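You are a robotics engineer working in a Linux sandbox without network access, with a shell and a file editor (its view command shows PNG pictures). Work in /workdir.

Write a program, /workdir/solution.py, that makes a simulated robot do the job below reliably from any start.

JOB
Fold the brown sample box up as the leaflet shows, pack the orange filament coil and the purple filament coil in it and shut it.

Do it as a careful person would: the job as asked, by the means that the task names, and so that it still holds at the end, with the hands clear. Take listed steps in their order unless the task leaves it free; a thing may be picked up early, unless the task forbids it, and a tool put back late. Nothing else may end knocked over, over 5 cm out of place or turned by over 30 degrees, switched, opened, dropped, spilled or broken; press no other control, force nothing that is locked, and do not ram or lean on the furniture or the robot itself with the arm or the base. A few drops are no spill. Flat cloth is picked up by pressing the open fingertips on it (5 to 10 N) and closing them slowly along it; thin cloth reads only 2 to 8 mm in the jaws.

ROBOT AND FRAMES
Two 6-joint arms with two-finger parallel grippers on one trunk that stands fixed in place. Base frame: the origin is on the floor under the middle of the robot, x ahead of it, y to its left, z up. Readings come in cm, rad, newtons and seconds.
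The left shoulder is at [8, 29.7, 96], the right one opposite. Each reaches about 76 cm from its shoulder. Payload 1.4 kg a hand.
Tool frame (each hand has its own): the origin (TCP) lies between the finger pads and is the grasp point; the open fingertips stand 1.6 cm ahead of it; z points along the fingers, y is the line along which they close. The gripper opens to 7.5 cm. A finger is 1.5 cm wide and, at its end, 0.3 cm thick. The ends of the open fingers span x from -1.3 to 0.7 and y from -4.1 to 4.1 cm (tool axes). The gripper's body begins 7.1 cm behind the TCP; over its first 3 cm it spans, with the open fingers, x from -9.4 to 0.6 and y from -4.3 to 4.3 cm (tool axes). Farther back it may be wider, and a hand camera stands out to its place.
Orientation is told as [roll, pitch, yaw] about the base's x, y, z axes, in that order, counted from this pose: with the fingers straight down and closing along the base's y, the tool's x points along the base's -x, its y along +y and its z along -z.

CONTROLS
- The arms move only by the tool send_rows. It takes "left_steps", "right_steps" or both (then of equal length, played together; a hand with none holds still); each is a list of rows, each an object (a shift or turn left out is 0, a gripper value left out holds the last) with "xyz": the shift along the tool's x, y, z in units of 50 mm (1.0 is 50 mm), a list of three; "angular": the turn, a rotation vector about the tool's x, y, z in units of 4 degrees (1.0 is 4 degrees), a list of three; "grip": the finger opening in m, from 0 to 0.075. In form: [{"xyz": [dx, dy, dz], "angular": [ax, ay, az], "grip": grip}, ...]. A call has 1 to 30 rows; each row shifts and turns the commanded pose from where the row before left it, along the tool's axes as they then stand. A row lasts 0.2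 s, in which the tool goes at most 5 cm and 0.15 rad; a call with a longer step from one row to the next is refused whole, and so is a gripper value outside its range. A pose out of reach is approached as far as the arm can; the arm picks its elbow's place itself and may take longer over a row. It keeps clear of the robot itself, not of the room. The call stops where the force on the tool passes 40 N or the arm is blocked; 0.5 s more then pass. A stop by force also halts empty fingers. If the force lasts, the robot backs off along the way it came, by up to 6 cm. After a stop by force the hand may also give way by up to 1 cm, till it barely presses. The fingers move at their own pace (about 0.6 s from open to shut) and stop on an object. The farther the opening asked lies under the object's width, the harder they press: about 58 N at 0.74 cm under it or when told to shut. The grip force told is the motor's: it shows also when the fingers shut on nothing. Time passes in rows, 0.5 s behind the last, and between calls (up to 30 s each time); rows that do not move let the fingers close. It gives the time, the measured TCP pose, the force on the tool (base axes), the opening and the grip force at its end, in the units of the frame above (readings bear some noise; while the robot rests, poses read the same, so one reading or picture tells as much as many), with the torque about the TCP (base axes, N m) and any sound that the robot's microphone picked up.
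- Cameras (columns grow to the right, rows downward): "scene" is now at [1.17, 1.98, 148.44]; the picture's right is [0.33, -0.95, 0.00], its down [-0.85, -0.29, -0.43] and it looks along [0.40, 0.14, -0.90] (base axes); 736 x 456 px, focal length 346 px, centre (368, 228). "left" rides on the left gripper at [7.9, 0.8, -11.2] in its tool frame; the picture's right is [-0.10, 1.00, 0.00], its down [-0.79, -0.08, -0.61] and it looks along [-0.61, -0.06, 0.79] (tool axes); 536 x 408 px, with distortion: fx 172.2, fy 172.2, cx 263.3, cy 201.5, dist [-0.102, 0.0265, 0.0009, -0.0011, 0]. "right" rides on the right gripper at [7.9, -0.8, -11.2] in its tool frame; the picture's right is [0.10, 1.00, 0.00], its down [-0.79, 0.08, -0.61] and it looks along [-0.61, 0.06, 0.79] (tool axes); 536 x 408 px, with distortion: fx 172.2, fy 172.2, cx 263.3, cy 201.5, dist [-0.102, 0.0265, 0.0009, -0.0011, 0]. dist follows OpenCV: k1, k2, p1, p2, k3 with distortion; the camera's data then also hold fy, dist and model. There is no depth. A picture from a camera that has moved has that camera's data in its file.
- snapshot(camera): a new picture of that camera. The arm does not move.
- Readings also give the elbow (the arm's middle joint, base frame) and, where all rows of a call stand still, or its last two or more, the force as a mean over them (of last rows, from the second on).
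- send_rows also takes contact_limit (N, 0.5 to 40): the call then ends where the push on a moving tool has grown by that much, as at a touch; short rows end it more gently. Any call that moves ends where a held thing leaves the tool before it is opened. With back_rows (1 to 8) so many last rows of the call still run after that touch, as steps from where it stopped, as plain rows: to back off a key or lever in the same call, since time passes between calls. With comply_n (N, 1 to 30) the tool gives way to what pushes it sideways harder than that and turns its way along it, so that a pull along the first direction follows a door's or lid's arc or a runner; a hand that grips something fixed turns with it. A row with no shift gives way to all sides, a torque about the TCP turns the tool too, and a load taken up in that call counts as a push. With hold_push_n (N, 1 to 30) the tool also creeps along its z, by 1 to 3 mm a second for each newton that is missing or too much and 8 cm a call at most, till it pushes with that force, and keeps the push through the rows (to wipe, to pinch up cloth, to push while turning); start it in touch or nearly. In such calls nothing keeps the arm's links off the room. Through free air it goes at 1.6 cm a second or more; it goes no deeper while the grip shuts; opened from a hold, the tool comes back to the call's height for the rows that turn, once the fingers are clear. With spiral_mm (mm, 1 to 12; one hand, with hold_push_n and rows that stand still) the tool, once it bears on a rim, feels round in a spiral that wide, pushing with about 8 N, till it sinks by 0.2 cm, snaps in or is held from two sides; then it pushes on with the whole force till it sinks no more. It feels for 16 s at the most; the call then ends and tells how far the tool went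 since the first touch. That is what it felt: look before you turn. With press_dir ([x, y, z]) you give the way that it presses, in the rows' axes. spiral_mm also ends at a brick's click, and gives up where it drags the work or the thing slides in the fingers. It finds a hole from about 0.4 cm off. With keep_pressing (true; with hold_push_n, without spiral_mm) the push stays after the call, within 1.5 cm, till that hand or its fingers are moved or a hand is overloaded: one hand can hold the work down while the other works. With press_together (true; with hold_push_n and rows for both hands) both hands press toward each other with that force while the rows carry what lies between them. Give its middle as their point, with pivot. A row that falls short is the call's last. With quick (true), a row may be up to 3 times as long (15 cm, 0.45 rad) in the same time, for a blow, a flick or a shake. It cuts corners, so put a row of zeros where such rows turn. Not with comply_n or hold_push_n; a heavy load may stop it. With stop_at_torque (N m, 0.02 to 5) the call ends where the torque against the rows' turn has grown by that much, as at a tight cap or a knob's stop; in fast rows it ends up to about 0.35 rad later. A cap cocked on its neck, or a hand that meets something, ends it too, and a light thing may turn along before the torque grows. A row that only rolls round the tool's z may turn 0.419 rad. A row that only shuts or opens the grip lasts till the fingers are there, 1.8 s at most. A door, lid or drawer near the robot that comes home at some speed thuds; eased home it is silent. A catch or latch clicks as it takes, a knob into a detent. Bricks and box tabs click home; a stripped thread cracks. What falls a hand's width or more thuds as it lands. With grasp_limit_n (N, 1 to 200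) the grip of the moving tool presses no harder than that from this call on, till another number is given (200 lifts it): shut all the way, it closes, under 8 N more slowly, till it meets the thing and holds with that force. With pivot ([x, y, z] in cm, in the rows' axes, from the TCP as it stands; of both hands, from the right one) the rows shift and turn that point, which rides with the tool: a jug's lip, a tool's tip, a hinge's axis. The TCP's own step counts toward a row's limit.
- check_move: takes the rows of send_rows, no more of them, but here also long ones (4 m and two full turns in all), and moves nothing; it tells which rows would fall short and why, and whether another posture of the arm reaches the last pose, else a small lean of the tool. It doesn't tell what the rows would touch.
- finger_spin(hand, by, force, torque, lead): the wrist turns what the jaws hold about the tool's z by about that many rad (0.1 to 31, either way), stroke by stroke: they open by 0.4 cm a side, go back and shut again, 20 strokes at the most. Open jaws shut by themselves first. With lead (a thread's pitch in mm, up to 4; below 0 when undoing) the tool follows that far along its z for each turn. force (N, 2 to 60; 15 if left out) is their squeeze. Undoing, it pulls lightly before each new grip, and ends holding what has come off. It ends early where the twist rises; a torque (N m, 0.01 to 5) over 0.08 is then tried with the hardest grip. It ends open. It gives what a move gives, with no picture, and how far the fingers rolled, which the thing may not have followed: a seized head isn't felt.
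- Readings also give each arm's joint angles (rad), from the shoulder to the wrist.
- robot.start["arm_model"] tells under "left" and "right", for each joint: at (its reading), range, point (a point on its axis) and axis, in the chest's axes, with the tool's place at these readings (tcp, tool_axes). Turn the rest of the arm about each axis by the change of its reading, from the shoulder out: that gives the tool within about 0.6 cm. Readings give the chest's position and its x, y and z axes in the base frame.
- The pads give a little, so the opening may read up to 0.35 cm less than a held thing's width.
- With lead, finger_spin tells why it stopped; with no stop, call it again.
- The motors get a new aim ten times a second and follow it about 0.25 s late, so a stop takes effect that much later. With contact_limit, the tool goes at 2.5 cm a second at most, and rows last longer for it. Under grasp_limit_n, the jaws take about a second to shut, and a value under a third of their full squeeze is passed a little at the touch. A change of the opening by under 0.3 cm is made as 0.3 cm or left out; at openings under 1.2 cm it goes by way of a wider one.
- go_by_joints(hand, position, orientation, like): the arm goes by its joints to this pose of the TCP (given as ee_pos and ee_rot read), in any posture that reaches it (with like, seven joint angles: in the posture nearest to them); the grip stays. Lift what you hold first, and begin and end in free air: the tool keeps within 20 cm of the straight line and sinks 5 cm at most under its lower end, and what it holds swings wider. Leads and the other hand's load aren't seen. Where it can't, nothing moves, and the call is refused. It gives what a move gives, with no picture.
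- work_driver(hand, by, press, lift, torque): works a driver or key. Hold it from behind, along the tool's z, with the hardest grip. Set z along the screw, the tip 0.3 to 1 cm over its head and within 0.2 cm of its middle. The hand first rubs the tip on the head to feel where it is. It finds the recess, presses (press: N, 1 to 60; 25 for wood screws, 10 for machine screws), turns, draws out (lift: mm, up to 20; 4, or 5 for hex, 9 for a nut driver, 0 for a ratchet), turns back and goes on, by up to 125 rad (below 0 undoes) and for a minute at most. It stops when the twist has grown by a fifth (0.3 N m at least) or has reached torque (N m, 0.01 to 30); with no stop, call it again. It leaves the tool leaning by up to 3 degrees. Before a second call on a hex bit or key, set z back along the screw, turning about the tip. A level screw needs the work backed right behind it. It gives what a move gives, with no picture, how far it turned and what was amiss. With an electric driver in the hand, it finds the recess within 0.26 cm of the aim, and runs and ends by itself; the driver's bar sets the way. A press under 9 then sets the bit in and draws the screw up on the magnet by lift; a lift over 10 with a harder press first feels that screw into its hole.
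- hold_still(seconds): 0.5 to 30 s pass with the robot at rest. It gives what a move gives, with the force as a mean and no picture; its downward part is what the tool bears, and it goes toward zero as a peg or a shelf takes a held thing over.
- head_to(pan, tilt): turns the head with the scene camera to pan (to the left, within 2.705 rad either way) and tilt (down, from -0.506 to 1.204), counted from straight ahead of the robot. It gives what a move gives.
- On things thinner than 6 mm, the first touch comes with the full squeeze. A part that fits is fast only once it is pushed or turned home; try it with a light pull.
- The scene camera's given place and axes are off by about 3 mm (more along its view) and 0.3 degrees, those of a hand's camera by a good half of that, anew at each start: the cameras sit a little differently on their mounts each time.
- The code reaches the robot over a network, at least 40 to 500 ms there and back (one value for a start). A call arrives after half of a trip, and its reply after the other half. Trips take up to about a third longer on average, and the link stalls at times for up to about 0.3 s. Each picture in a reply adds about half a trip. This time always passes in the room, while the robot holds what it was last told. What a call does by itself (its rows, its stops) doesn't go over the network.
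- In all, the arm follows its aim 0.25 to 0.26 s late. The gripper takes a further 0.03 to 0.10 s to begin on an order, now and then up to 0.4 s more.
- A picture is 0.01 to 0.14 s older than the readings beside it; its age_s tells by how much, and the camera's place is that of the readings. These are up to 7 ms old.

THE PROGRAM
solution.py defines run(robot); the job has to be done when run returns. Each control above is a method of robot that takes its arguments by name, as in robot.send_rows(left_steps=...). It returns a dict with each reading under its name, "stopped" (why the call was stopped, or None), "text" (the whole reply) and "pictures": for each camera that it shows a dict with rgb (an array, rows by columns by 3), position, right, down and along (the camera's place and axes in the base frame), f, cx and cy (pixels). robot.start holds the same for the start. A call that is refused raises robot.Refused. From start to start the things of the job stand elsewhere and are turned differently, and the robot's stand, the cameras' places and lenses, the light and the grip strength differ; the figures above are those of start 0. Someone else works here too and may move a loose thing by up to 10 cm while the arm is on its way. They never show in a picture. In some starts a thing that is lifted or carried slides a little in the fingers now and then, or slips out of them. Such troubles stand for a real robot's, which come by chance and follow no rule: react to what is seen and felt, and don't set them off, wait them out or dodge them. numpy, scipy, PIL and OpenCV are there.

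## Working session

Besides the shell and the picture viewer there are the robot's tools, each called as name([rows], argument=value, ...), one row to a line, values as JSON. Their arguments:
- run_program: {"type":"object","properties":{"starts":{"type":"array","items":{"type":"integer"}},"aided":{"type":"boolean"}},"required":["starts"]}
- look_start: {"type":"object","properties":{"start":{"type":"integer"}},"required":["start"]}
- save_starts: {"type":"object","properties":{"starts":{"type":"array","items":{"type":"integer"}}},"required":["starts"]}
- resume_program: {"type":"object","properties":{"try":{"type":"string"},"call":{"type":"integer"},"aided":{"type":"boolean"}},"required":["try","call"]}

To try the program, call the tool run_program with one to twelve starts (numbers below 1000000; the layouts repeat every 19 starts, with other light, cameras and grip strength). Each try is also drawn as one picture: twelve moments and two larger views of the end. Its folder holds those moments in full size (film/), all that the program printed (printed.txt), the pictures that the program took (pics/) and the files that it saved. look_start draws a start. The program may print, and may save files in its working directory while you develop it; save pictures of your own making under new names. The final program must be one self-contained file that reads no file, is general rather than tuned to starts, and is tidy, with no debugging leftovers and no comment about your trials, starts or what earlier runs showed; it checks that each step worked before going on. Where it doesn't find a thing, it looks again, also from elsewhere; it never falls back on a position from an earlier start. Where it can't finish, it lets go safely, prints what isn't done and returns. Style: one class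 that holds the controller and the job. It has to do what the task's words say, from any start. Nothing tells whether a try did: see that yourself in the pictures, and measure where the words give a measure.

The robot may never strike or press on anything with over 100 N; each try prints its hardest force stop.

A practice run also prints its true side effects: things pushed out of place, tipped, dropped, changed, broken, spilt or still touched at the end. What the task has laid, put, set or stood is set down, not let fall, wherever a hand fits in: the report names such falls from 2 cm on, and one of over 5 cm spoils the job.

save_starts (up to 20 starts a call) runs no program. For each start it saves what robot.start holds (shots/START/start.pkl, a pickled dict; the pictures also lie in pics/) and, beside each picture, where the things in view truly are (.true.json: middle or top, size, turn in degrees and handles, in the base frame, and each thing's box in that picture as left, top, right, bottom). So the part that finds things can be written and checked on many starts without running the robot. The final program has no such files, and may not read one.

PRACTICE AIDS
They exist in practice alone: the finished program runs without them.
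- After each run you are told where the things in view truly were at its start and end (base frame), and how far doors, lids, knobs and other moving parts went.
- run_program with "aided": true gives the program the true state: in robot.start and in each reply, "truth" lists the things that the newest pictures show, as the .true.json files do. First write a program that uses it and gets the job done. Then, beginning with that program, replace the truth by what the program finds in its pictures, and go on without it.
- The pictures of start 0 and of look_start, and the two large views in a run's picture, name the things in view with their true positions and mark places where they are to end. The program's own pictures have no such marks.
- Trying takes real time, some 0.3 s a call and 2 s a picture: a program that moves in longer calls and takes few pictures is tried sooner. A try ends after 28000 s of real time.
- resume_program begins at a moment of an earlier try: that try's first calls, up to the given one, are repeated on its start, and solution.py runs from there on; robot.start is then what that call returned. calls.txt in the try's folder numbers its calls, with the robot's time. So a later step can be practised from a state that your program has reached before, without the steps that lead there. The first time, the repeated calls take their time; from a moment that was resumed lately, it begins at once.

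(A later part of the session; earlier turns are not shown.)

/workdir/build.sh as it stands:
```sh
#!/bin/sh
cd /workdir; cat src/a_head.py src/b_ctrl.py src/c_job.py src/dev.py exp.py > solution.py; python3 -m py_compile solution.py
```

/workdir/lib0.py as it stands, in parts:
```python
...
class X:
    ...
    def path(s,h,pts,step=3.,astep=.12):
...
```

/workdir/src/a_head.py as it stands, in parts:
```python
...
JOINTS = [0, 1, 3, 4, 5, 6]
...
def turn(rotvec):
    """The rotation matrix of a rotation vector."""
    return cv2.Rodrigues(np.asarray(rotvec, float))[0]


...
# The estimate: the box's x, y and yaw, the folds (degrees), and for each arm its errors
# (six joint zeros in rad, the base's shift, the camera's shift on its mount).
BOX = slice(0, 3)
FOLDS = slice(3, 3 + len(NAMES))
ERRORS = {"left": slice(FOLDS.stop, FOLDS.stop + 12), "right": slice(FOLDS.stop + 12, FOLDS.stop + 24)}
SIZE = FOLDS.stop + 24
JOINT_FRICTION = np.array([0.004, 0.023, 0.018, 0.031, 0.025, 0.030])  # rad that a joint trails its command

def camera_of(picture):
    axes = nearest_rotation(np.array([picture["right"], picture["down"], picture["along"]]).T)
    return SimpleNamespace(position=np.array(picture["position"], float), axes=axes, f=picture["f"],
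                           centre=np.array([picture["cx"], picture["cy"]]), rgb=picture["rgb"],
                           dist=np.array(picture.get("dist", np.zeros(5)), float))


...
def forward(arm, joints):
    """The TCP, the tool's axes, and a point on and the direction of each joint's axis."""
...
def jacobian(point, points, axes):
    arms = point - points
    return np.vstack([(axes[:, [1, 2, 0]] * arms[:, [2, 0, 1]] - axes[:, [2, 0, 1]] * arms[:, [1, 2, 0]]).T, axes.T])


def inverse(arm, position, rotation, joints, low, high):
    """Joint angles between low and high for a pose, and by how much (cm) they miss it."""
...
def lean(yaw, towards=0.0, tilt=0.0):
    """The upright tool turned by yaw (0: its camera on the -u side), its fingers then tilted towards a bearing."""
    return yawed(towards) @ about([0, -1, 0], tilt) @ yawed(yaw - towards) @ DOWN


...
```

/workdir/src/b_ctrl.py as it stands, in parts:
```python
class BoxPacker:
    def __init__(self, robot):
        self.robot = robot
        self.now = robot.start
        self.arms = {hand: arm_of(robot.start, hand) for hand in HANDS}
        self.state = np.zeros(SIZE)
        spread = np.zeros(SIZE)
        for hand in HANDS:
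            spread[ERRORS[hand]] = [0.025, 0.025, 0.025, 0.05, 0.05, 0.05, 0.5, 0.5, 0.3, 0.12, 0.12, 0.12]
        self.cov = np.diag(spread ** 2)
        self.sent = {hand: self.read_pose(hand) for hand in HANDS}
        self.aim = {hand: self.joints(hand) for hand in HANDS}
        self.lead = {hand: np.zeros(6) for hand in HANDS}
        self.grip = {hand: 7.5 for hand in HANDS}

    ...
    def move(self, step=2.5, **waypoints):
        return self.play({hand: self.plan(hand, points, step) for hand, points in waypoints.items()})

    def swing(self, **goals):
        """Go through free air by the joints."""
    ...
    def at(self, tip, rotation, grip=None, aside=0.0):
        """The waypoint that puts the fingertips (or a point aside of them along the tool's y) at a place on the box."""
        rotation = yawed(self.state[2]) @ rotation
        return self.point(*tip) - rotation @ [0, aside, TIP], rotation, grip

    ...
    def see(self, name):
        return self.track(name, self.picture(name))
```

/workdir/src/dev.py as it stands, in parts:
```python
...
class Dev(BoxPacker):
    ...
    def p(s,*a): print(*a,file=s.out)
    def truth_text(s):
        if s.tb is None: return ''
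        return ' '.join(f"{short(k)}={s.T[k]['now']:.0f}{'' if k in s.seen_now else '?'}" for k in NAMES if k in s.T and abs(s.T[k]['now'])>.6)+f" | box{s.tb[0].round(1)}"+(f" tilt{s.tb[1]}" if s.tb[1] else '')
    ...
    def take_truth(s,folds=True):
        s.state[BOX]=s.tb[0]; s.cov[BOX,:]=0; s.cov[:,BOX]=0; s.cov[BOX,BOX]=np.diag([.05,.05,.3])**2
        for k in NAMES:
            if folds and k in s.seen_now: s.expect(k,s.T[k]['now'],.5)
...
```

```bash
cd /workdir; python3 - <<'E'
import re
a=open('src/a_head.py').read()
a=a.replace("SIZE = FOLDS.stop + 24\n","HEAD = slice(FOLDS.stop + 24, FOLDS.stop + 30)\nSIZE = HEAD.stop\n").replace("# (six joint zeros in rad, the base's shift, the camera's shift on its mount).","# (six joint zeros in rad, the base's shift, the camera's shift on its mount), then the head camera's shift and turn.")
open('src/a_head.py','w').write(a)
b=open('src/b_ctrl.py').read()
b=b.replace("        self.cov = np.diag(spread ** 2)\n","        spread[HEAD] = [0.25, 0.25, 0.35, 0.004, 0.004, 0.004]\n        self.cov = np.diag(spread ** 2)\n")
b=b.replace("""        moved = {"position\"""","""        else:
            position, axes = position + state[HEAD][:3], turn(state[HEAD][3:]) @ axes
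            slope[:, HEAD] = np.eye(6)
        moved = {"position\"""")
open('src/b_ctrl.py','w').write(b)
E
cat > exp.py <<'E'
def calib(d):
    d.take_truth()
    for k in range(2):
        d.swing(left=d.at((-3,12+3*k,10-4*k),lean(-10-40*k,-30,15+20*k),0),right=d.at((-3,-12,10-4*k),lean(50+40*k,60,25+15*k),0))
        d.see('left'); d.see('right')
def experiment(d):
    calib(d); d.see('scene')
    RR=lean(90,75,42)
    d.swing(right=d.at((0,-5,3),RR,7.5)); d.move(step=1,right=[d.at((0,-5,-1.2),RR)]); d.see('scene')
    d.take_truth()
    R=lean(-90,0,50); aside=-3.75*np.sign(R[2,1])
    A=lambda u,w:d.at((u,3,w),R,7.5,aside)
    d.swing(left=A(-15,4)); d.move(step=1,left=[A(-15,1.2)]); d.see('left')
    d.move(step=.6,left=[A(-15,-.2)])
    for u in(-14,-13,-12,-11.5): d.move(step=.5,left=[A(u,-.1)])
    d.see('left')
    arc=lambda a,r=4.2:A(-7.65-r*np.cos(np.radians(a)),.15+r*np.sin(np.radians(a)))
    for a in (8,16,30):
        d.move(step=.5,left=[arc(a)])
    d.see('scene'); last=30
    for a in (45,70,90,110,130,150):
        d.move(step=.8,left=[arc(b) for b in np.arange(last,a+1,5)]); d.p('   PUSHED',a)
        last=max(a-70,10)
        d.move(step=.8,left=[arc(b) for b in np.arange(a,last-1,-10)])
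        d.now=d.robot.hold_still(seconds=3); d.p('   REST',d.truth_text())
    d.now=d.robot.hold_still(seconds=30); d.p('   REST',d.truth_text()); d.see('left')
E
./build.sh
```

```text
(no output)
```

run_program(starts=[10], aided=true)

```text
start 10: the program ran to its end; ended at 124 s after 43 calls; force stops 1, the hardest at 40 N; side effects: sample box is still touched; picture: runs/006_start10/film.png
truly, at the start (base frame, cm): brown sample box middle [49.6, 18.7, 74.1], turned -15.0 degrees; orange filament coil middle [48.8, -14.6, 74.8], turned 166.0 degrees; brown sample box inside top [49.6, 18.9, 74.3], turned -15.0 degrees; purple filament coil middle [68.4, -9.7, 74.8], turned -39.0 degrees; brown sample box left side middle [39.4, 21.5, 74.1], turned to -0.0 degrees (shut 90.0, open 0.0); brown sample box left front ear middle [36.6, 11.1, 74.1], turned to -0.0 degrees (shut 90.0, open 0.0); brown sample box left back ear middle [42.2, 31.9, 74.1], turned to 0.0 degrees (shut 90.0, open 0.0); brown sample box front wall middle [46.7, 8.0, 74.1], turned to -0.0 degrees (shut 90.0, open 0.0); brown sample box wall top middle [45.9, 4.9, 74.1], turned to -0.0 degrees (shut 90.0, open 0.0); brown sample box back wall middle [52.5, 29.4, 74.1], turned to -0.0 degrees (shut 90.0, open 0.0); brown sample box inner wall middle [45.0, 1.8, 74.1], turned to -0.0 degrees (shut 90.0, open 0.0); brown sample box left lid wing middle [46.2, 42.4, 74.1], turned to 0.0 degrees (shut 90.0, open 0.0); brown sample box right side middle [59.8, 16.0, 74.1], turned to -0.0 degrees (shut 90.0, open 0.0); brown sample box right front ear middle [57.0, 5.6, 74.1], turned to -0.0 degrees (shut 90.0, open 0.0); brown sample box lid middle [55.2, 39.6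, 74.1], turned to 0.0 degrees (shut 90.0, open 0.0); brown sample box right back ear middle [62.6, 26.4, 74.1], turned to 0.0 degrees (shut 90.0, open 0.0)
truly, at the end (base frame, cm): brown sample box middle [50.0, 19.4, 74.1], turned -15.0 degrees; orange filament coil middle [48.8, -14.6, 74.8], turned 166.0 degrees; brown sample box inside top [50.0, 19.5, 74.3], turned -15.0 degrees; purple filament coil middle [68.4, -9.7, 74.8], turned -39.0 degrees; brown sample box front wall middle [47.2, 8.7, 74.1], turned to -0.0 degrees (shut 90.0, open 0.0); brown sample box wall top middle [46.3, 5.5, 74.1], turned to -0.0 degrees (shut 90.0, open 0.0); brown sample box left side middle [39.8, 22.1, 74.2], turned to 0.0 degrees (shut 90.0, open 0.0); brown sample box right side middle [60.2, 16.7, 74.2], turned to 0.0 degrees (shut 90.0, open 0.0); brown sample box left back ear middle [42.5, 32.5, 74.2], turned to 0.0 degrees (shut 90.0, open 0.0); brown sample box right front ear middle [57.4, 6.3, 74.2], turned to -0.0 degrees (shut 90.0, open 0.0); brown sample box left front ear middle [37.0, 11.6, 74.2], turned to -0.0 degrees (shut 90.0, open 0.0); brown sample box inner wall middle [45.5, 2.4, 74.1], turned to 0.0 degrees (shut 90.0, open 0.0); brown sample box back wall middle [52.8, 30.1, 74.1], turned to 0.0 degrees (shut 90.0, open 0.0); brown sample box right back ear middle [62.9, 27.1, 74.2], turned to 0.0 degrees (shut 90.0, open 0.0); brown sample box left lid wing middle [46.4, 43.0, 74.2], turned to 0.0 degrees (shut 90.0, open 0.0); brown sample box lid middle [55.5, 40.3, 74.1], turned to -0.0 degrees (shut 90.0, open 0.0)
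truly, parts that move: brown sample box left side turns from 90 (shut) to 0 (open) degrees: -0 at the start, -0 to -0 on the way, 0 at the end; brown sample box left front ear turns from 90 (shut) to 0 (open) degrees: -0 at the start, -0 to -0 on the way, -0 at the end; brown sample box left back ear turns from 90 (shut) to 0 (open) degrees: 0 at the start, 0 to 0 on the way, 0 at the end; brown sample box front wall turns from 90 (shut) to 0 (open) degrees: -0 at the start, -0 to -0 on the way, -0 at the end; brown sample box wall top turns from 90 (shut) to 0 (open) degrees: -0 at the start, -0 to -0 on the way, -0 at the end; brown sample box back wall turns from 90 (shut) to 0 (open) degrees: -0 at the start, -0 to -0 on the way, 0 at the end; brown sample box inner wall turns from 90 (shut) to 0 (open) degrees: -0 at the start, -0 to -0 on the way, 0 at the end; brown sample box left lid wing turns from 90 (shut) to 0 (open) degrees: 0 at the start, 0 to 0 on the way, 0 at the end
```

```bash
cd /workdir; cut -c1-150 runs/006_start10/trace.txt
```

```text
#1 t=4 L[-3.2 12.  10. ] d[ 0.3 -0.  -0.1] F[-4 -2  0] g0.00 R[ -3.2 -12.3   9.9] d[-0.1  0.1 -0. ] F[-6 -8  0] g0.00  | box[ 49.6  18.7 -15. ]
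#2 see left share 0.78 (0.2s) est  [ 49.6  18.7 -15. ] TRUE  | box[ 49.6  18.7 -15. ]
#3 see right share 0.70 (0.2s) est  [ 49.6  18.7 -15. ] TRUE  | box[ 49.6  18.7 -15. ]
#4 t=9 L[-3.2 15.   5.9] d[-0.2 -0.2 -0.5] F[ 5  2 -2] g0.00 R[ -3.1 -12.2   5.9] d[ 0.1 -0.4 -0.9] F[ 4  6 -2] g0.00  | box[ 49.6  18.7 -15. ]
#5 see left share 0.79 (0.1s) est  [ 49.6  18.7 -15. ] TRUE  | box[ 49.6  18.7 -15. ]
#6 see right share 0.60 (0.2s) est  [ 49.6  18.7 -15.1] TRUE  | box[ 49.6  18.7 -15. ]
#7 see scene share 0.77 (0.1s) est  [ 49.6  18.7 -15.1] TRUE  | box[ 49.6  18.7 -15. ]
#8 t=12 R[ 0. -5.  3.] d[-0.6 -0.3 -0.2] F[-6 -9  2] g7.47  | box[ 49.6  18.7 -15. ]
#9 t=14 R[-0.  -5.  -1.2] d[0.1 1.3 2.5] F[-4 -7  7] g7.47  | box[ 50.   19.4 -14.8]
#10 see scene share 0.45 (0.1s) est  [ 49.6  18.7 -15. ] TRUE  | box[ 50.   19.4 -14.8]
#11 t=19 L[-12.8   2.9   6.6] d[-0.4  0.2 -0.1] F[ 2  2 -3] g7.50  | box[ 50.   19.4 -14.8]
#12 t=20 L[-12.6   3.    4.1] d[-1.   0.2 -0.5] F[-1  0  3] g7.50  | box[ 50.   19.4 -14.8]
#13 see left share 0.64 (0.2s) est  [ 50.   19.4 -14.6] TRUE  | box[ 50.   19.4 -14.8]
#14 t=23 L[-12.6   3.    2.7] d[0.3 0.3 0.2] F[-5  0 11] g7.47  | box[ 50.   19.4 -14.8]
#15 t=24 L[-11.6   3.    2.8] d[-0.4  0.4  0.2] F[-8  0  3] g7.47  | box[ 50.   19.4 -14.8]
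   TEXT stops so far: 1, the hardest at 40 N
   TEXT stopped in row 3 (left hand): the force on the tool passed its limit at 40 N (the readings are from after the stop); the commanded pose is now
   STOPPED stopped in row 3 (left hand): the force on the tool passed its limit at 40 N (the readings are from after the stop); the commanded pose is 
#16 t=26 L[-11.5   3.6   3. ] d[0. 0. 0.] F[ 0 -1  0] g7.47  | box[ 50.   19.4 -14.8]
   TEXT stops so far: 1, the hardest at 40 N
#17 t=27 L[-9.6  3.   2.8] d[-1.8  0.4  0.1] F[-22  -4  24] g7.44  | box[ 50.   19.4 -14.8]
   TEXT stops so far: 1, the hardest at 40 N
#18 t=28 L[-9.1  3.   2.8] d[-2.3  0.4  0.1] F[-28  -4  27] g7.41  | box[ 50.   19.4 -14.8]
#19 see left share 0.61 (0.1s) est  [ 50.   19.4 -14.5] TRUE  | box[ 50.   19.4 -14.8]
   TEXT stops so far: 1, the hardest at 40 N
#20 t=31 L[-9.4  3.   3.6] d[-2.6  0.4  0.7] F[ 1  0 -5] g7.50  | box[ 50.   19.4 -14.8]
   TEXT stops so far: 1, the hardest at 40 N
#21 t=32 L[-9.3  3.   4.2] d[-2.9  0.4  0.7] F[-1  0 -4] g7.50  | box[ 50.   19.4 -14.8]
   TEXT stops so far: 1, the hardest at 40 N
#22 t=33 L[-8.9  3.   5.1] d[-1.9  0.3  1.4] F[ 0  0 -5] g7.50  | box[ 50.   19.4 -14.8]
#23 see scene share 0.72 (0.1s) est  [ 50.   19.4 -14.6] TRUE  | box[ 50.   19.4 -14.8]
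   TEXT stops so far: 1, the hardest at 40 N
#24 t=35 L[-8.2  3.   6. ] d[-2.   0.4  1.1] F[-1  0 -5] g7.50  | box[ 50.   19.4 -14.8]
   PUSHED 45
   TEXT stops so far: 1, the hardest at 40 N
#25 t=37 L[-9.3  3.   4.1] d[-2.7  0.6  0.4] F[1 0 3] g7.50  | box[ 50.   19.4 -14.8]
   TEXT stops so far: 1, the hardest at 40 N
   REST  | box[ 50.   19.4 -14.8]
   TEXT stops so far: 1, the hardest at 40 N
#27 t=44 L[-6.7  3.   7. ] d[-2.1  0.5  1.2] F[ 0 -1 -6] g7.50  | box[ 50.   19.4 -14.8]
   PUSHED 70
   TEXT stops so far: 1, the hardest at 40 N
#28 t=46 L[-9.4  3.   3.8] d[-3.   0.6  0.3] F[1 0 3] g7.50  | box[ 50.   19.4 -14.8]
   TEXT stops so far: 1, the hardest at 40 N
   REST  | box[ 50.   19.4 -14.8]
   TEXT stops so far: 1, the hardest at 40 N
#30 t=54 L[-5.2  3.   7.2] d[-2.4  0.5  0.5] F[-4 -1  1] g7.50  | box[ 50.   19.4 -14.8]
   PUSHED 90
   TEXT stops so far: 1, the hardest at 40 N
#31 t=57 L[-9.2  3.   4.5] d[-2.8  0.5  0.3] F[2 0 3] g7.50  | box[ 50.   19.4 -14.8]
   TEXT stops so far: 1, the hardest at 40 N
   REST  | box[ 50.   19.4 -14.8]
   TEXT stops so far: 1, the hardest at 40 N
#33 t=65 L[-3.8  3.   7. ] d[-2.4  0.5  0.7] F[-4 -1  3] g7.50  | box[ 50.   19.4 -14.8]
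   PUSHED 110
   TEXT stops so far: 1, the hardest at 40 N
#34 t=68 L[-8.5  3.   5.7] d[-2.9  0.6  0.4] F[1 0 4] g7.50  | box[ 50.   19.4 -14.8]
   TEXT stops so far: 1, the hardest at 40 N
   REST  | box[ 50.   19.4 -14.8]
   TEXT stops so far: 1, the hardest at 40 N
#36 t=76 L[-2.5  3.   6.2] d[-2.4  0.6  0.7] F[-3  0  3] g7.50  | box[ 50.   19.4 -14.8]
   PUSHED 130
   TEXT stops so far: 1, the hardest at 40 N
#37 t=78 L[-7.3  3.   6.7] d[-2.5  0.6  1.2] F[2 1 0] g7.50  | box[ 50.   19.4 -14.8]
   TEXT stops so far: 1, the hardest at 40 N
   REST  | box[ 50.   19.4 -14.8]
   TEXT stops so far: 1, the hardest at 40 N
#39 t=87 L[-1.6  3.   5.1] d[-1.8  0.6  1.6] F[-5 -1  4] g7.50  | box[ 50.   19.4 -14.8]
   PUSHED 150
   TEXT stops so far: 1, the hardest at 40 N
#40 t=89 L[-6.   3.   7.2] d[-2.4  0.5  1.1] F[ 4  1 -3] g7.50  | box[ 50.   19.4 -14.8]
   TEXT stops so far: 1, the hardest at 40 N
   REST  | box[ 50.   19.4 -14.8]
   TEXT stops so far: 1, the hardest at 40 N
   REST  | box[ 50.   19.4 -14.8]
#43 see left share 0.63 (0.1s) est  [ 50.   19.4 -14.6] TRUE  | box[ 50.   19.4 -14.8]
```

```bash
cd /workdir; cat > ld.py <<'E'
exec(open('/workdir/src/a_head.py').read()); exec(open('/workdir/src/b_ctrl.py').read()); exec(open('/workdir/src/c_job.py').read()); exec(open('/workdir/src/dev.py').read())
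import glob
def load(run):
    if not os.path.isdir(f'/workdir/runs/{run}'): run=os.path.basename(sorted(glob.glob(f'/workdir/runs/{run}*'))[0])
    return pickle.load(open(f'/workdir/runs/{run}/log.pkl','rb'))
E
python3 - <<'E'
from ld import *
L=load('006'); A=L[0]['arms']
for e in L[14:23]:
    r=e['reply']
    if r['stopped']: print(r['stopped'])
    if 'clock' in r:
        q=np.array(r['left_joint angles'])[JOINTS]; qc,_=inverse(A['left'],*e['sent']['left'],q,*A['left'].limits.T)
        p,R,P,X=forward(A['left'],q); J=jacobian(p,P,X); J[:3]/=100
        print(e['n'],'dq',np.round(qc-q,3)*1000,'tau',-J.T@np.r_[r['left_contact_force'],r['left_wrist_torque']],r['left_contact_force'],r['left_wrist_torque'],np.array(r['left_ee_pos'])-e['sent']['left'][0])
L=load('005'); A=L[0]['arms']
for h,es in(('right',L[7:9]),('left',L[25:34]+L[52:59])):
  for e in es:
    r=e['reply']
    if 'clock' in r:
        q=np.array(r[h+'_joint angles'])[JOINTS]; qc,_=inverse(A[h],*e['sent'][h],q,*A[h].limits.T)
        p,R,P,X=forward(A[h],q); J=jacobian(p,P,X); J[:3]/=100
        print(e['n'],'dq',np.round(qc-q,3)*1000,'tau',-J.T@np.r_[r[h+'_contact_force'],r[h+'_wrist_torque']],'tauF',-J[:3].T@r[h+'_contact_force'])
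E
```

```text
14 dq [  5.  19. -12. -21.   7.  14.] tau [ 0.26  1.98 -0.8   0.95 -0.44  0.27] [-4.7, 1.7, 11.4] [0.06, 0.56, -0.09] [-0.36  0.16  0.04]
15 dq [  0.  -2. -30.  15.  -4.   2.] tau [ 0.14 -0.85 -3.22 -1.01 -0.19 -0.17] [-8.3, 1.7, 3.4] [-0.01, 0.46, -0.06] [-0.93  0.38 -0.22]
stopped in row 3 (left hand): the force on the tool passed its limit at 40 N (the readings are from after the stop); the commanded pose is now the measured one
16 dq [  0.  -9. -46.  38. -18.  -5.] tau [-0.14 -0.36 -0.4  -0.34  0.08 -0.05] [-0.4, -0.5, -0.1] [0.05, 0.28, 0.04] [-1.4   0.7  -0.33]
17 dq [ -5.  32. -80.  70. -51.  -5.] tau [-0.24  2.59 -5.69  0.32 -0.7   0.  ] [-22.1, 2.0, 24.5] [-0.01, 1.23, 0.05] [-1.53  1.16  1.07]
18 dq [ -7.  40. -95.  67. -52.  -2.] tau [-0.23  2.1  -7.83 -0.44 -0.76 -0.15] [-27.7, 2.9, 27.4] [-0.05, 1.7, 0.01] [-2.    1.25  0.99]
20 dq [-11.  22. -88.  91. -57.   8.] tau [ 0.03 -1.31 -0.51 -0.76  0.14 -0.11] [0.9, 0.1, -5.2] [0.01, -0.12, -0.04] [-1.68  1.1   0.95]
21 dq [-11.  52. -94.  51. -58.   3.] tau [ 0.01 -1.16 -1.05 -0.76  0.07 -0.12] [-1.0, 0.2, -3.7] [0.01, -0.1, -0.01] [-2.09  1.21  0.82]
22 dq [ -12.   73. -100.   36.  -58.    1.] tau [-0.16 -1.54 -1.22 -0.94  0.21 -0.14] [-0.4, -0.3, -5.1] [0.01, -0.1, -0.04] [-2.22  1.25  0.87]
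7 dq [ -9.  19. -16.  16. -28.  13.] tau [-0.71 -0.49 -1.89 -1.07  0.24 -0.07] tauF [-0.68 -0.6  -2.   -1.18  0.34 -0.19]
8 dq [  3.  71.  16. -42.  26.  -4.] tau [ 1.41  6.8   2.02 -0.03  0.68 -0.2 ] tauF [ 1.46  6.99  2.21  0.15  0.75 -0.19]
26 dq [ -4.  35.  10. -30.   2.   7.] tau [ 0.2   1.62  0.35 -0.32  0.34 -0.08] tauF [ 0.21  1.67  0.41 -0.26  0.42 -0.08]
27 dq [ 11. -22.  26.  10.  18.  11.] tau [ 1.96  1.11  2.42  1.39 -0.58  0.08] tauF [ 2.06  1.14  2.44  1.42 -0.69  0.04]
28 dq [ 21. -20.  31.  53.   0.  10.] tau [ 1.97  0.76  2.69  1.59 -0.79  0.08] tauF [ 2.04  0.78  2.72  1.61 -0.91  0.07]
30 dq [ 20. -23.  23. 105. -15.  11.] tau [ 1.72 -0.08  1.8   1.28 -0.86  0.18] tauF [ 1.77 -0.17  1.71  1.19 -0.93  0.11]
31 dq [ 20. -26.  21. 106. -22.  11.] tau [ 1.55 -0.24  1.9   1.45 -0.88  0.19] tauF [ 1.58 -0.4   1.75  1.29 -0.95  0.11]
32 dq [ 20. -31.  17. 101. -31.  11.] tau [ 1.19 -0.28  1.66  1.28 -0.7   0.13] tauF [ 1.22 -0.39  1.55  1.17 -0.79  0.08]
33 dq [  2. -31.  11.  30. -25.   8.] tau [ 0.42 -0.09  1.22  0.95 -0.49  0.13] tauF [ 0.47 -0.18  1.13  0.86 -0.39  0.01]
52 dq [ -5.  52.  -5. -15.  -9. -20.] tau [-0.28  1.56  0.35 -0.59  0.35 -0.23] tauF [-0.29  1.7   0.49 -0.45  0.39 -0.13]
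53 dq [12. -4. 23.  4. -3. 20.] tau [ 1.08  0.67  1.71  1.36 -0.25  0.27] tauF [ 1.12  0.71  1.76  1.4  -0.3   0.27]
54 dq [23. -7. 30. 27. -5. 19.] tau [ 2.49  2.05  3.21  2.04 -0.55  0.44] tauF [ 2.54  2.07  3.23  2.06 -0.59  0.41]
56 dq [ 15. -15.  22.  67.  -4.  16.] tau [ 1.81  1.2   3.09  2.34 -0.49  0.42] tauF [ 1.79  1.23  3.12  2.37 -0.49  0.45]
57 dq [ 15. -24.  14.  94.  -4.  16.] tau [ 1.58  0.56  2.38  2.1  -0.45  0.45] tauF [ 1.53  0.4   2.22  1.94 -0.53  0.39]
58 dq [ 11. -27.   4.  55.  -5.  12.] tau [ 0.93  0.32  1.48  1.31 -0.36  0.33] tauF [ 0.97  0.24  1.39  1.23 -0.32  0.24]
```

```bash
cd /workdir; python3 - <<'E'
from ld import *
for run in('005','006'):
  L=load(run); A=L[0]['arms']; h='right'
  for e in L[7:13]+L[13::8]:
    r=e['reply']
    if 'clock' in r:
        q=np.array(r[h+'_joint angles'])[JOINTS]; qc,_=inverse(A[h],*e['sent'][h],q,*A[h].limits.T)
        print(e['n'],'dq',np.round(qc-q,3)*1000,r[h+'_contact_force'],r[h+'_ee_pos'],r['clock'])
print(L[18]['reply']['text'][-400:]); print(L[20]['kw'])
E
```

```text
7 dq [ -9.  19. -16.  16. -28.  13.] [-5.0, -2.5, 1.0] [33.87, -2.4, 78.48] 9.8
8 dq [  3.  71.  16. -42.  26.  -4.] [-2.8, -8.0, 22.3] [34.19, -1.5, 76.15] 11.5
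10 dq [  3.  68.  14. -28.  33.  -6.] [-2.2, -4.9, 15.9] [34.29, -1.35, 76.16] 16.3
11 dq [  5.  68.  14. -26.  35.  -6.] [-2.0, -4.1, 14.9] [34.29, -1.34, 76.16] 17.7
13 dq [  5.  68.  14. -26.  35.  -6.] [-1.9, -5.0, 14.9] [34.3, -1.34, 76.16] 19.7
37 dq [ 5. 57. 16. -9. 66. -8.] [-2.7, -4.2, 14.1] [34.11, -0.91, 76.14] 51.6
45 dq [  5.  57.  16.  -9.  66. -10.] [-4.2, -4.8, 15.1] [34.12, -0.89, 76.14] 60.7
53 dq [  5.  57.  16.  -7.  66. -10.] [-2.8, -4.5, 14.3] [34.14, -0.86, 76.14] 71.3
61 dq [  5.  57.  16.  -7.  66. -10.] [-3.0, -4.3, 14.2] [34.13, -0.86, 76.14] 80.1
8 dq [ -7.  35. -41.  30. -17.  15.] [-8.2, -6.9, 1.7] [46.83, 14.19, 79.21] 12.5
9 dq [-2. 59. -5. -3.  7.  9.] [-6.1, -6.1, 6.7] [47.93, 15.54, 77.61] 14.3
11 dq [-2. 49. -1. 31.  7.  7.] [-5.4, -5.3, 5.4] [48.31, 15.95, 77.68] 19.0
12 dq [-2. 49.  1. 31.  7.  7.] [-5.2, -4.8, 5.1] [48.33, 15.96, 77.68] 20.4
21 dq [-2. 50.  2. 34.  9.  9.] [0.2, 0.7, -0.1] [48.44, 16.12, 77.96] 31.9
29 dq [-2. 50.  2. 34.  7.  9.] [0.1, 1.0, -0.7] [48.44, 16.12, 77.97] 50.3
37 dq [-2. 50.  2. 34.  7.  9.] [-0.7, 0.3, 0.4] [48.44, 16.12, 77.97] 78.5
0.02]
right_finger_gap: 7.47
right_grip_force: 0.1
right_joint angles: [0.81, 1.052, 0.0, 1.285, -0.068, 1.4, -0.426]
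right_elbow: [23.19, -11.91, 109.1]
left joints allow a turn about the tool's z of: [0.349, -3.84]
chest position: [-0.07, -0.01, 96.0]
chest axes: [[1.0, 0.0, 0.0009], [0.0, 1.0, 0.0003], [-0.0009, -0.0003, 1.0]]
head pan, tilt: [-0.019, 0.977]
stops so far: 1, the hardest at 40 N
{'left_steps': [{'xyz': [-0.010466156745914895, 0.17869060409860094, -0.2138948815234291], 'angular': [-0.3005085220716443, 0.009450518142058481, -0.06668602884929256], 'grip': 0.075}, {'xyz': [-0.006781570576467543, -0.08978247336627478, -0.1321143719341408], 'angular': [0.2365003805628968, 0.013066675924337552, -0.08470887552348834], 'grip': 0.075}]}
```

```bash
cd /workdir; ls; ls src runs; wc -l src/*.py exp.py; cat src/a_head.py
```

```text
__pycache__
build.sh
cal.pkl
cal.py
cal2.pkl
cal2.py
cal3.py
exp.py
fr.py
geo.py
kin.py
ld.py
lib0.py
lib1.py
mont.py
outl.py
pics
runs
shots
solution.py
src
start0
tab.py
trk.py
v
vis0.py
runs:
002_start0
003_start2
004_start12
004_start2
005_start3
006_start10

src:
a_head.py
b_ctrl.py
c_job.py
dev.py
  282 src/a_head.py
  243 src/b_ctrl.py
    0 src/c_job.py
   86 src/dev.py
   26 exp.py
  637 total
"""Fold a flat mailer box, pack two filament coils in it and shut it.

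Lengths are in cm. The box frame has its origin on the table under the middle of the box's floor:
u runs towards the far side wall, v towards the lid, w up. Side -1 is near the robot, side +1 far.
"""
from types import SimpleNamespace

import cv2
import numpy as np
from scipy.spatial.transform import Rotation

TABLE = 74.0
CARD = 0.3
TIP = 1.6  # the fingertips stand this far ahead of the TCP
HANDS = ("left", "right")
DOWN = np.diag([-1.0, 1.0, -1.0])
JOINTS = [0, 1, 3, 4, 5, 6]


def unit(vector):
    vector = np.asarray(vector, float)
    return vector / np.maximum(np.linalg.norm(vector, axis=-1, keepdims=True), 1e-9)


def turn(rotvec):
    """The rotation matrix of a rotation vector."""
    return cv2.Rodrigues(np.asarray(rotvec, float))[0]


def rotvec(matrix):
    return Rotation.from_matrix(matrix).as_rotvec()


def about(axis, degrees):
    return turn(unit(axis) * np.radians(degrees))


def yawed(degrees):
    return about([0, 0, 1], degrees)


def nearest_rotation(matrix):
    left, _, right = np.linalg.svd(np.asarray(matrix, float))
    return left @ right


def box_panels():
    """name: (parent, a point on the crease, the crease's axis, outline), all on the flat blank."""
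    def mirrored(half):
        return half + [(-u, v) for u, v in reversed(half)]

    panels = {
        "floor": (None, (0, 0), (1, 0), mirrored([(7.65, -8.15), (7.65, 8.15)])),
        "front": ("floor", (0, -8.15), (-1, 0), mirrored([(7.65, -13.96), (7.65, -8.15)])),
        "top": ("front", (0, -13.96), (-1, 0), mirrored([(7.35, -14.64), (7.35, -13.96)])),
        "inner": ("top", (0, -14.64), (-1, 0), mirrored([(7.15, -20.25), (7.3, -14.64)])),
        "back": ("floor", (0, 8.15), (1, 0), mirrored([(7.65, 8.15), (7.65, 13.97)])),
        "lid": ("back", (0, 13.97), (1, 0), mirrored([(7.2, 13.97), (7.2, 29.29)])),
        "flap": ("lid", (0, 29.29), (1, 0), mirrored([(6.75, 29.29), (5.6, 34.3)])),
    }
    side = [(7.65, -7.82), (13.45, -7.82), (13.45, 7.82), (7.65, 7.82)]
    ear = [(7.95, 7.82), (13.25, 7.82), (13.25, 12.1), (12.2, 13.72), (7.95, 13.72)]
    wing = [(7.2, 14.55), (8.2, 14.7), (9.3, 15.4), (10.9, 17.4), (12.2, 19.9), (12.2, 26.6), (7.2, 28.6)]
    for s in (-1, 1):
        panels["side", s] = ("floor", (7.65 * s, 0), (0, -s), [(s * u, v) for u, v in side])
        panels["wing", s] = ("lid", (7.2 * s, 0), (0, -s), [(s * u, v) for u, v in wing])
        for end in (-1, 1):
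            panels["ear", s, end] = (("side", s), (0, 7.82 * end), (end, 0), [(s * u, end * v) for u, v in ear])
    return panels


PANELS = box_panels()


def panel_frames(folds):
    """name: (rotation, shift) that carry a point of the flat blank's mid-plane into the box frame."""
    frames = {None: (np.eye(3), np.array([0, 0, CARD / 2]))}
    for name, (parent, point, axis, _) in PANELS.items():
        rotation, shift = frames[parent]
        fold = about([*axis, 0], folds.get(name, 0.0))
        point = np.array([*point, 0.0])
        frames[name] = (rotation @ fold, shift + rotation @ (point - fold @ point))
    return frames


def panel_sides(name):
    """The start, end and outward normal of each side of a panel's outline."""
    corners = np.array(PANELS[name][3], float)
    ends = np.roll(corners, -1, 0)
    normals = unit((ends - corners)[:, ::-1])  * [1, -1]
    normals *= np.sign(((corners - corners.mean(0)) * normals).sum(1))[:, None]
    return corners, ends, normals


def edge_samples(spacing):
    """Points along cut edges and creases: panel, point, direction, outward normal, is a crease."""
    def on_crease(name, point):
        _, origin, axis, outline = PANELS[name]
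        off = np.subtract(outline + [point], origin)
        across, along = off @ [axis[1], -axis[0]], off @ axis
        hinged = along[:-1][np.abs(across[:-1]) < 0.01]
        return name != "floor" and abs(across[-1]) < 0.01 and hinged.min() < along[-1] < hinged.max()

    found = []
    for index, name in enumerate(PANELS):
        children = [child for child in PANELS if PANELS[child][0] == name]
        for start, end, normal in zip(*panel_sides(name)):
            length = np.linalg.norm(end - start)
            count = int(length / spacing)
            for part in (np.arange(count) + 0.5) / max(count, 1):
                point = start + part * (end - start)
                if not any(on_crease(child, point) for child in children):
                    found.append((index, [*point, 0], [*unit(end - start), 0], [*normal, 0], on_crease(name, point)))
    return [np.array(column) for column in zip(*found)]


SIDES = {name: panel_sides(name) for name in PANELS}
SAMPLES = edge_samples(0.9)
NAMES = list(PANELS)
CARRIED = np.eye(len(NAMES), dtype=bool)  # [panel, crease]: folding that crease moves that panel
for _index, _name in enumerate(NAMES[1:], 1):
    CARRIED[_index] |= CARRIED[NAMES.index(PANELS[_name][0])]

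# The estimate: the box's x, y and yaw, the folds (degrees), and for each arm its errors
# (six joint zeros in rad, the base's shift, the camera's shift on its mount), then the head camera's shift and turn.
BOX = slice(0, 3)
FOLDS = slice(3, 3 + len(NAMES))
ERRORS = {"left": slice(FOLDS.stop, FOLDS.stop + 12), "right": slice(FOLDS.stop + 12, FOLDS.stop + 24)}
HEAD = slice(FOLDS.stop + 24, FOLDS.stop + 30)
SIZE = HEAD.stop
JOINT_FRICTION = np.array([0.004, 0.023, 0.018, 0.031, 0.025, 0.030])  # rad that a joint trails its command


def camera_of(picture):
    axes = nearest_rotation(np.array([picture["right"], picture["down"], picture["along"]]).T)
    return SimpleNamespace(position=np.array(picture["position"], float), axes=axes, f=picture["f"],
                           centre=np.array([picture["cx"], picture["cy"]]), rgb=picture["rgb"],
                           dist=np.array(picture.get("dist", np.zeros(5)), float))


def project(camera, points):
    local = (points - camera.position) @ camera.axes
    depth = np.maximum(local[..., 2], 1e-3)
    x, y = local[..., 0] / depth, local[..., 1] / depth
    r2 = np.minimum(x * x + y * y, 20)
    k1, k2, p1, p2, k3 = camera.dist
    gain = 1 + r2 * (k1 + r2 * (k2 + r2 * k3))
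    return camera.centre + camera.f * np.stack([x * gain + 2 * p1 * x * y + p2 * (r2 + 2 * x * x),
                                                y * gain + 2 * p2 * x * y + p1 * (r2 + 2 * y * y)], -1)


def colour_features(rgb):
    """Brightness, redness and greenness on a log scale, so that the light's strength drops out."""
    log = np.log(cv2.GaussianBlur(rgb.astype(np.float32), (0, 0), 0.6) + 12)
    red, green, blue = cv2.split(log)
    return cv2.merge([(red + green + blue) / 3, 2 * (red - blue), 3 * green - 1.5 * (red + blue)])


def placed_panels(state):
    """Rotation and shift of every panel in the base frame."""
    frames = panel_frames(dict(zip(NAMES, state[FOLDS])))
    yaw = yawed(state[2])
    return (np.array([yaw @ frames[name][0] for name in NAMES]),
            np.array([yaw @ frames[name][1] + [state[0], state[1], TABLE] for name in NAMES]))


def edge_profiles(camera, features, state, reach, panels=None):
    """For each edge sample in view: how much the picture looks like that edge, reach pixels to either side."""
    rotations, shifts = placed_panels(state)
    chosen = slice(None) if panels is None else panels[SAMPLES[0]]
    panel, point, along, outward, crease = (column[chosen] for column in SAMPLES)
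    point, along, outward = (np.einsum("nij,nj->ni", rotations[panel], v) for v in (point, along, outward))
    point += shifts[panel]
    view = unit(camera.position - point)
    distance = np.linalg.norm(camera.position - point, axis=1)
    seen = view @ camera.axes[:, 2] < -0.3
    for index, name in enumerate(NAMES):
        start, eye = (point - shifts[index]) @ rotations[index], (camera.position - shifts[index]) @ rotations[index]
        part = start[:, 2] / (start[:, 2] - eye[2] + 1e-9)
        hit = start[:, :2] + part[:, None] * (eye[:2] - start[:, :2])
        corners, _, normals = SIDES[name]
        inside = ((hit[:, None] - corners) * normals).sum(2).max(1) < 0.3
        seen &= ~(inside & (np.abs(start[:, 2]) > 0.2) & (part > 0) & (part < 1) & (panel != index))
    face = rotations[panel][:, :, 2]
    rim = point + face * np.sign((face * view).sum(1))[:, None] * CARD / 2
    point = np.where((((outward * view).sum(1) > 0) & ~crease)[:, None], point, rim)
    pixel = project(camera, point)
    seen &= (pixel > 5).all(1) & (pixel < np.array(features.shape[1::-1]) - 5).all(1)
    if seen.sum() < 3:
        return None
    panel, point, along, outward, crease, rim, pixel, distance = (
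        v[seen] for v in (panel, point, along, outward, crease, rim, pixel, distance))
    tangent = unit(project(camera, point + 0.1 * along) - pixel)
    normal = tangent[:, ::-1] * [1, -1]
    normal *= np.sign(((project(camera, point + 0.1 * outward) - pixel) * normal).sum(1) + 1e-9)[:, None]
    thickness = np.abs(((project(camera, rim) - pixel) * normal).sum(1))
    scale = np.clip(0.13 * camera.f / distance, 0.75, 2.0)
    offsets = np.arange(-reach, reach + 0.01, 0.5)
    smear = (np.linspace(-2.4, 2.4, 5) * scale[:, None])[:, None, :, None] * tangent[:, None, None]

    def colours(aside):
        grid = pixel[:, None, None] + (offsets + aside[:, None])[:, :, None, None] * normal[:, None, None] + smear
        taken = cv2.remap(features, grid.reshape(len(pixel), -1, 2).astype(np.float32), None, cv2.INTER_LINEAR,
                          borderMode=cv2.BORDER_REPLICATE)
        return taken.reshape(len(pixel), len(offsets), 5, 3).mean(2)

    inner, middle, outer = (colours(k * (thickness + 1.5 * scale)) for k in (-1, 0, 1))
    before, after = colours(-3 * scale)[..., 0], colours(3 * scale)[..., 0]
    cut = np.linalg.norm(inner - outer, axis=2) + 2 * np.maximum(np.minimum(inner, outer) - middle, 0)[..., 0]
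    groove = 2.5 * np.maximum((before + after) / 2 - middle[..., 0] - np.abs(before - after) / 4, 0)
    flat = crease & (np.abs(state[FOLDS])[panel] < 20)
    response = np.sqrt(np.where(flat[:, None], groove, cut)) * ((inner[..., 1] > 0.25) & (outer[..., 1] > 0.15))
    slope = np.stack([((project(camera, point + 0.01 * e) - pixel) * normal).sum(1) / 0.01 for e in np.eye(3)], 1)
    hinges = [(shifts[i] + rotations[i] @ [*PANELS[name][1], 0], rotations[i] @ [*PANELS[name][2], 0])
              for i, name in enumerate(NAMES)]
    by_state = np.zeros((len(pixel), FOLDS.stop))
    by_state[:, :2] = slope[:, :2]
    by_state[:, 2] = np.radians(np.cross(point - [state[0], state[1], 0], slope)[:, 2])
    for index, (origin, axis) in enumerate(hinges[1:], 1):
        by_state[:, FOLDS.start + index] = np.radians(np.cross(point - origin, slope) @ axis) * CARRIED[panel, index]
    by_camera = -np.hstack([slope, np.cross(point - camera.position, slope)])
    return SimpleNamespace(panel=panel, pixel=pixel, normal=normal, offsets=offsets, response=response,
                           by_state=by_state, by_camera=by_camera)


def arm_of(start, hand):
    model, chest = start["arm_model"][hand], np.array(start["chest position"])
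    return SimpleNamespace(at=np.array(model["at"])[JOINTS], limits=np.array(model["range"])[JOINTS],
                           points=np.array(model["point"])[JOINTS] + chest, axes=unit(np.array(model["axis"])[JOINTS]),
                           tcp=np.array(model["tcp"]) + chest, tool=nearest_rotation(np.array(model["tool_axes"]).T))


def forward(arm, joints):
    """The TCP, the tool's axes, and a point on and the direction of each joint's axis."""
    rotation, shift, points, axes = np.eye(3), np.zeros(3), [], []
    for point, axis, angle in zip(arm.points, arm.axes, joints - arm.at):
        points.append(rotation @ point + shift)
        axes.append(rotation @ axis)
        rotation = rotation @ turn(axis * angle)
        shift = points[-1] - rotation @ point
    return rotation @ arm.tcp + shift, rotation @ arm.tool, np.array(points), np.array(axes)


def jacobian(point, points, axes):
    arms = point - points
    return np.vstack([(axes[:, [1, 2, 0]] * arms[:, [2, 0, 1]] - axes[:, [2, 0, 1]] * arms[:, [1, 2, 0]]).T, axes.T])


def inverse(arm, position, rotation, joints, low, high):
    """Joint angles between low and high for a pose, and by how much (cm) they miss it."""
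    weights = np.array([1, 1, 1, 12, 12, 12])
    for _ in range(40):
        tcp, tool, points, axes = forward(arm, joints)
        error = np.r_[position - tcp, cv2.Rodrigues(rotation @ tool.T)[0][:, 0]] * weights
        if error @ error < 1e-4:
            break
        slope = jacobian(tcp, points, axes) * weights[:, None]
        step = np.linalg.solve(slope.T @ slope + 0.5 * np.eye(6), slope.T @ error)
        stuck = ((joints <= low) & (step < 0)) | ((joints >= high) & (step > 0))
        if stuck.any():
            slope[:, stuck] = 0
            step = np.linalg.solve(slope.T @ slope + 0.5 * np.eye(6), slope.T @ error)
        if np.abs(step).max() < 2e-4:
            break
        joints = np.clip(joints + step * min(1, 0.4 / np.abs(step).max()), low, high)
    return joints, np.linalg.norm(error)


def sag(arm, joints):
    """How far the hand's weight bends the wrist joints beyond their readings."""
    _, tool, points, axes = forward(arm, joints)
    moment = np.cross(points[5] - points, [0, 0, -1.0]) + np.cross(2.2 * tool[:, 2], [0, 0, -1.0])
    return (moment * axes).sum(1) * [0, 0, 0, 0.0025, 0.0025, 0]


def lean(yaw, towards=0.0, tilt=0.0):
    """The upright tool turned by yaw (0: its camera on the -u side), its fingers then tilted towards a bearing."""
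    return yawed(towards) @ about([0, -1, 0], tilt) @ yawed(yaw - towards) @ DOWN


class Stuck(Exception):
    """The job cannot go on."""
```

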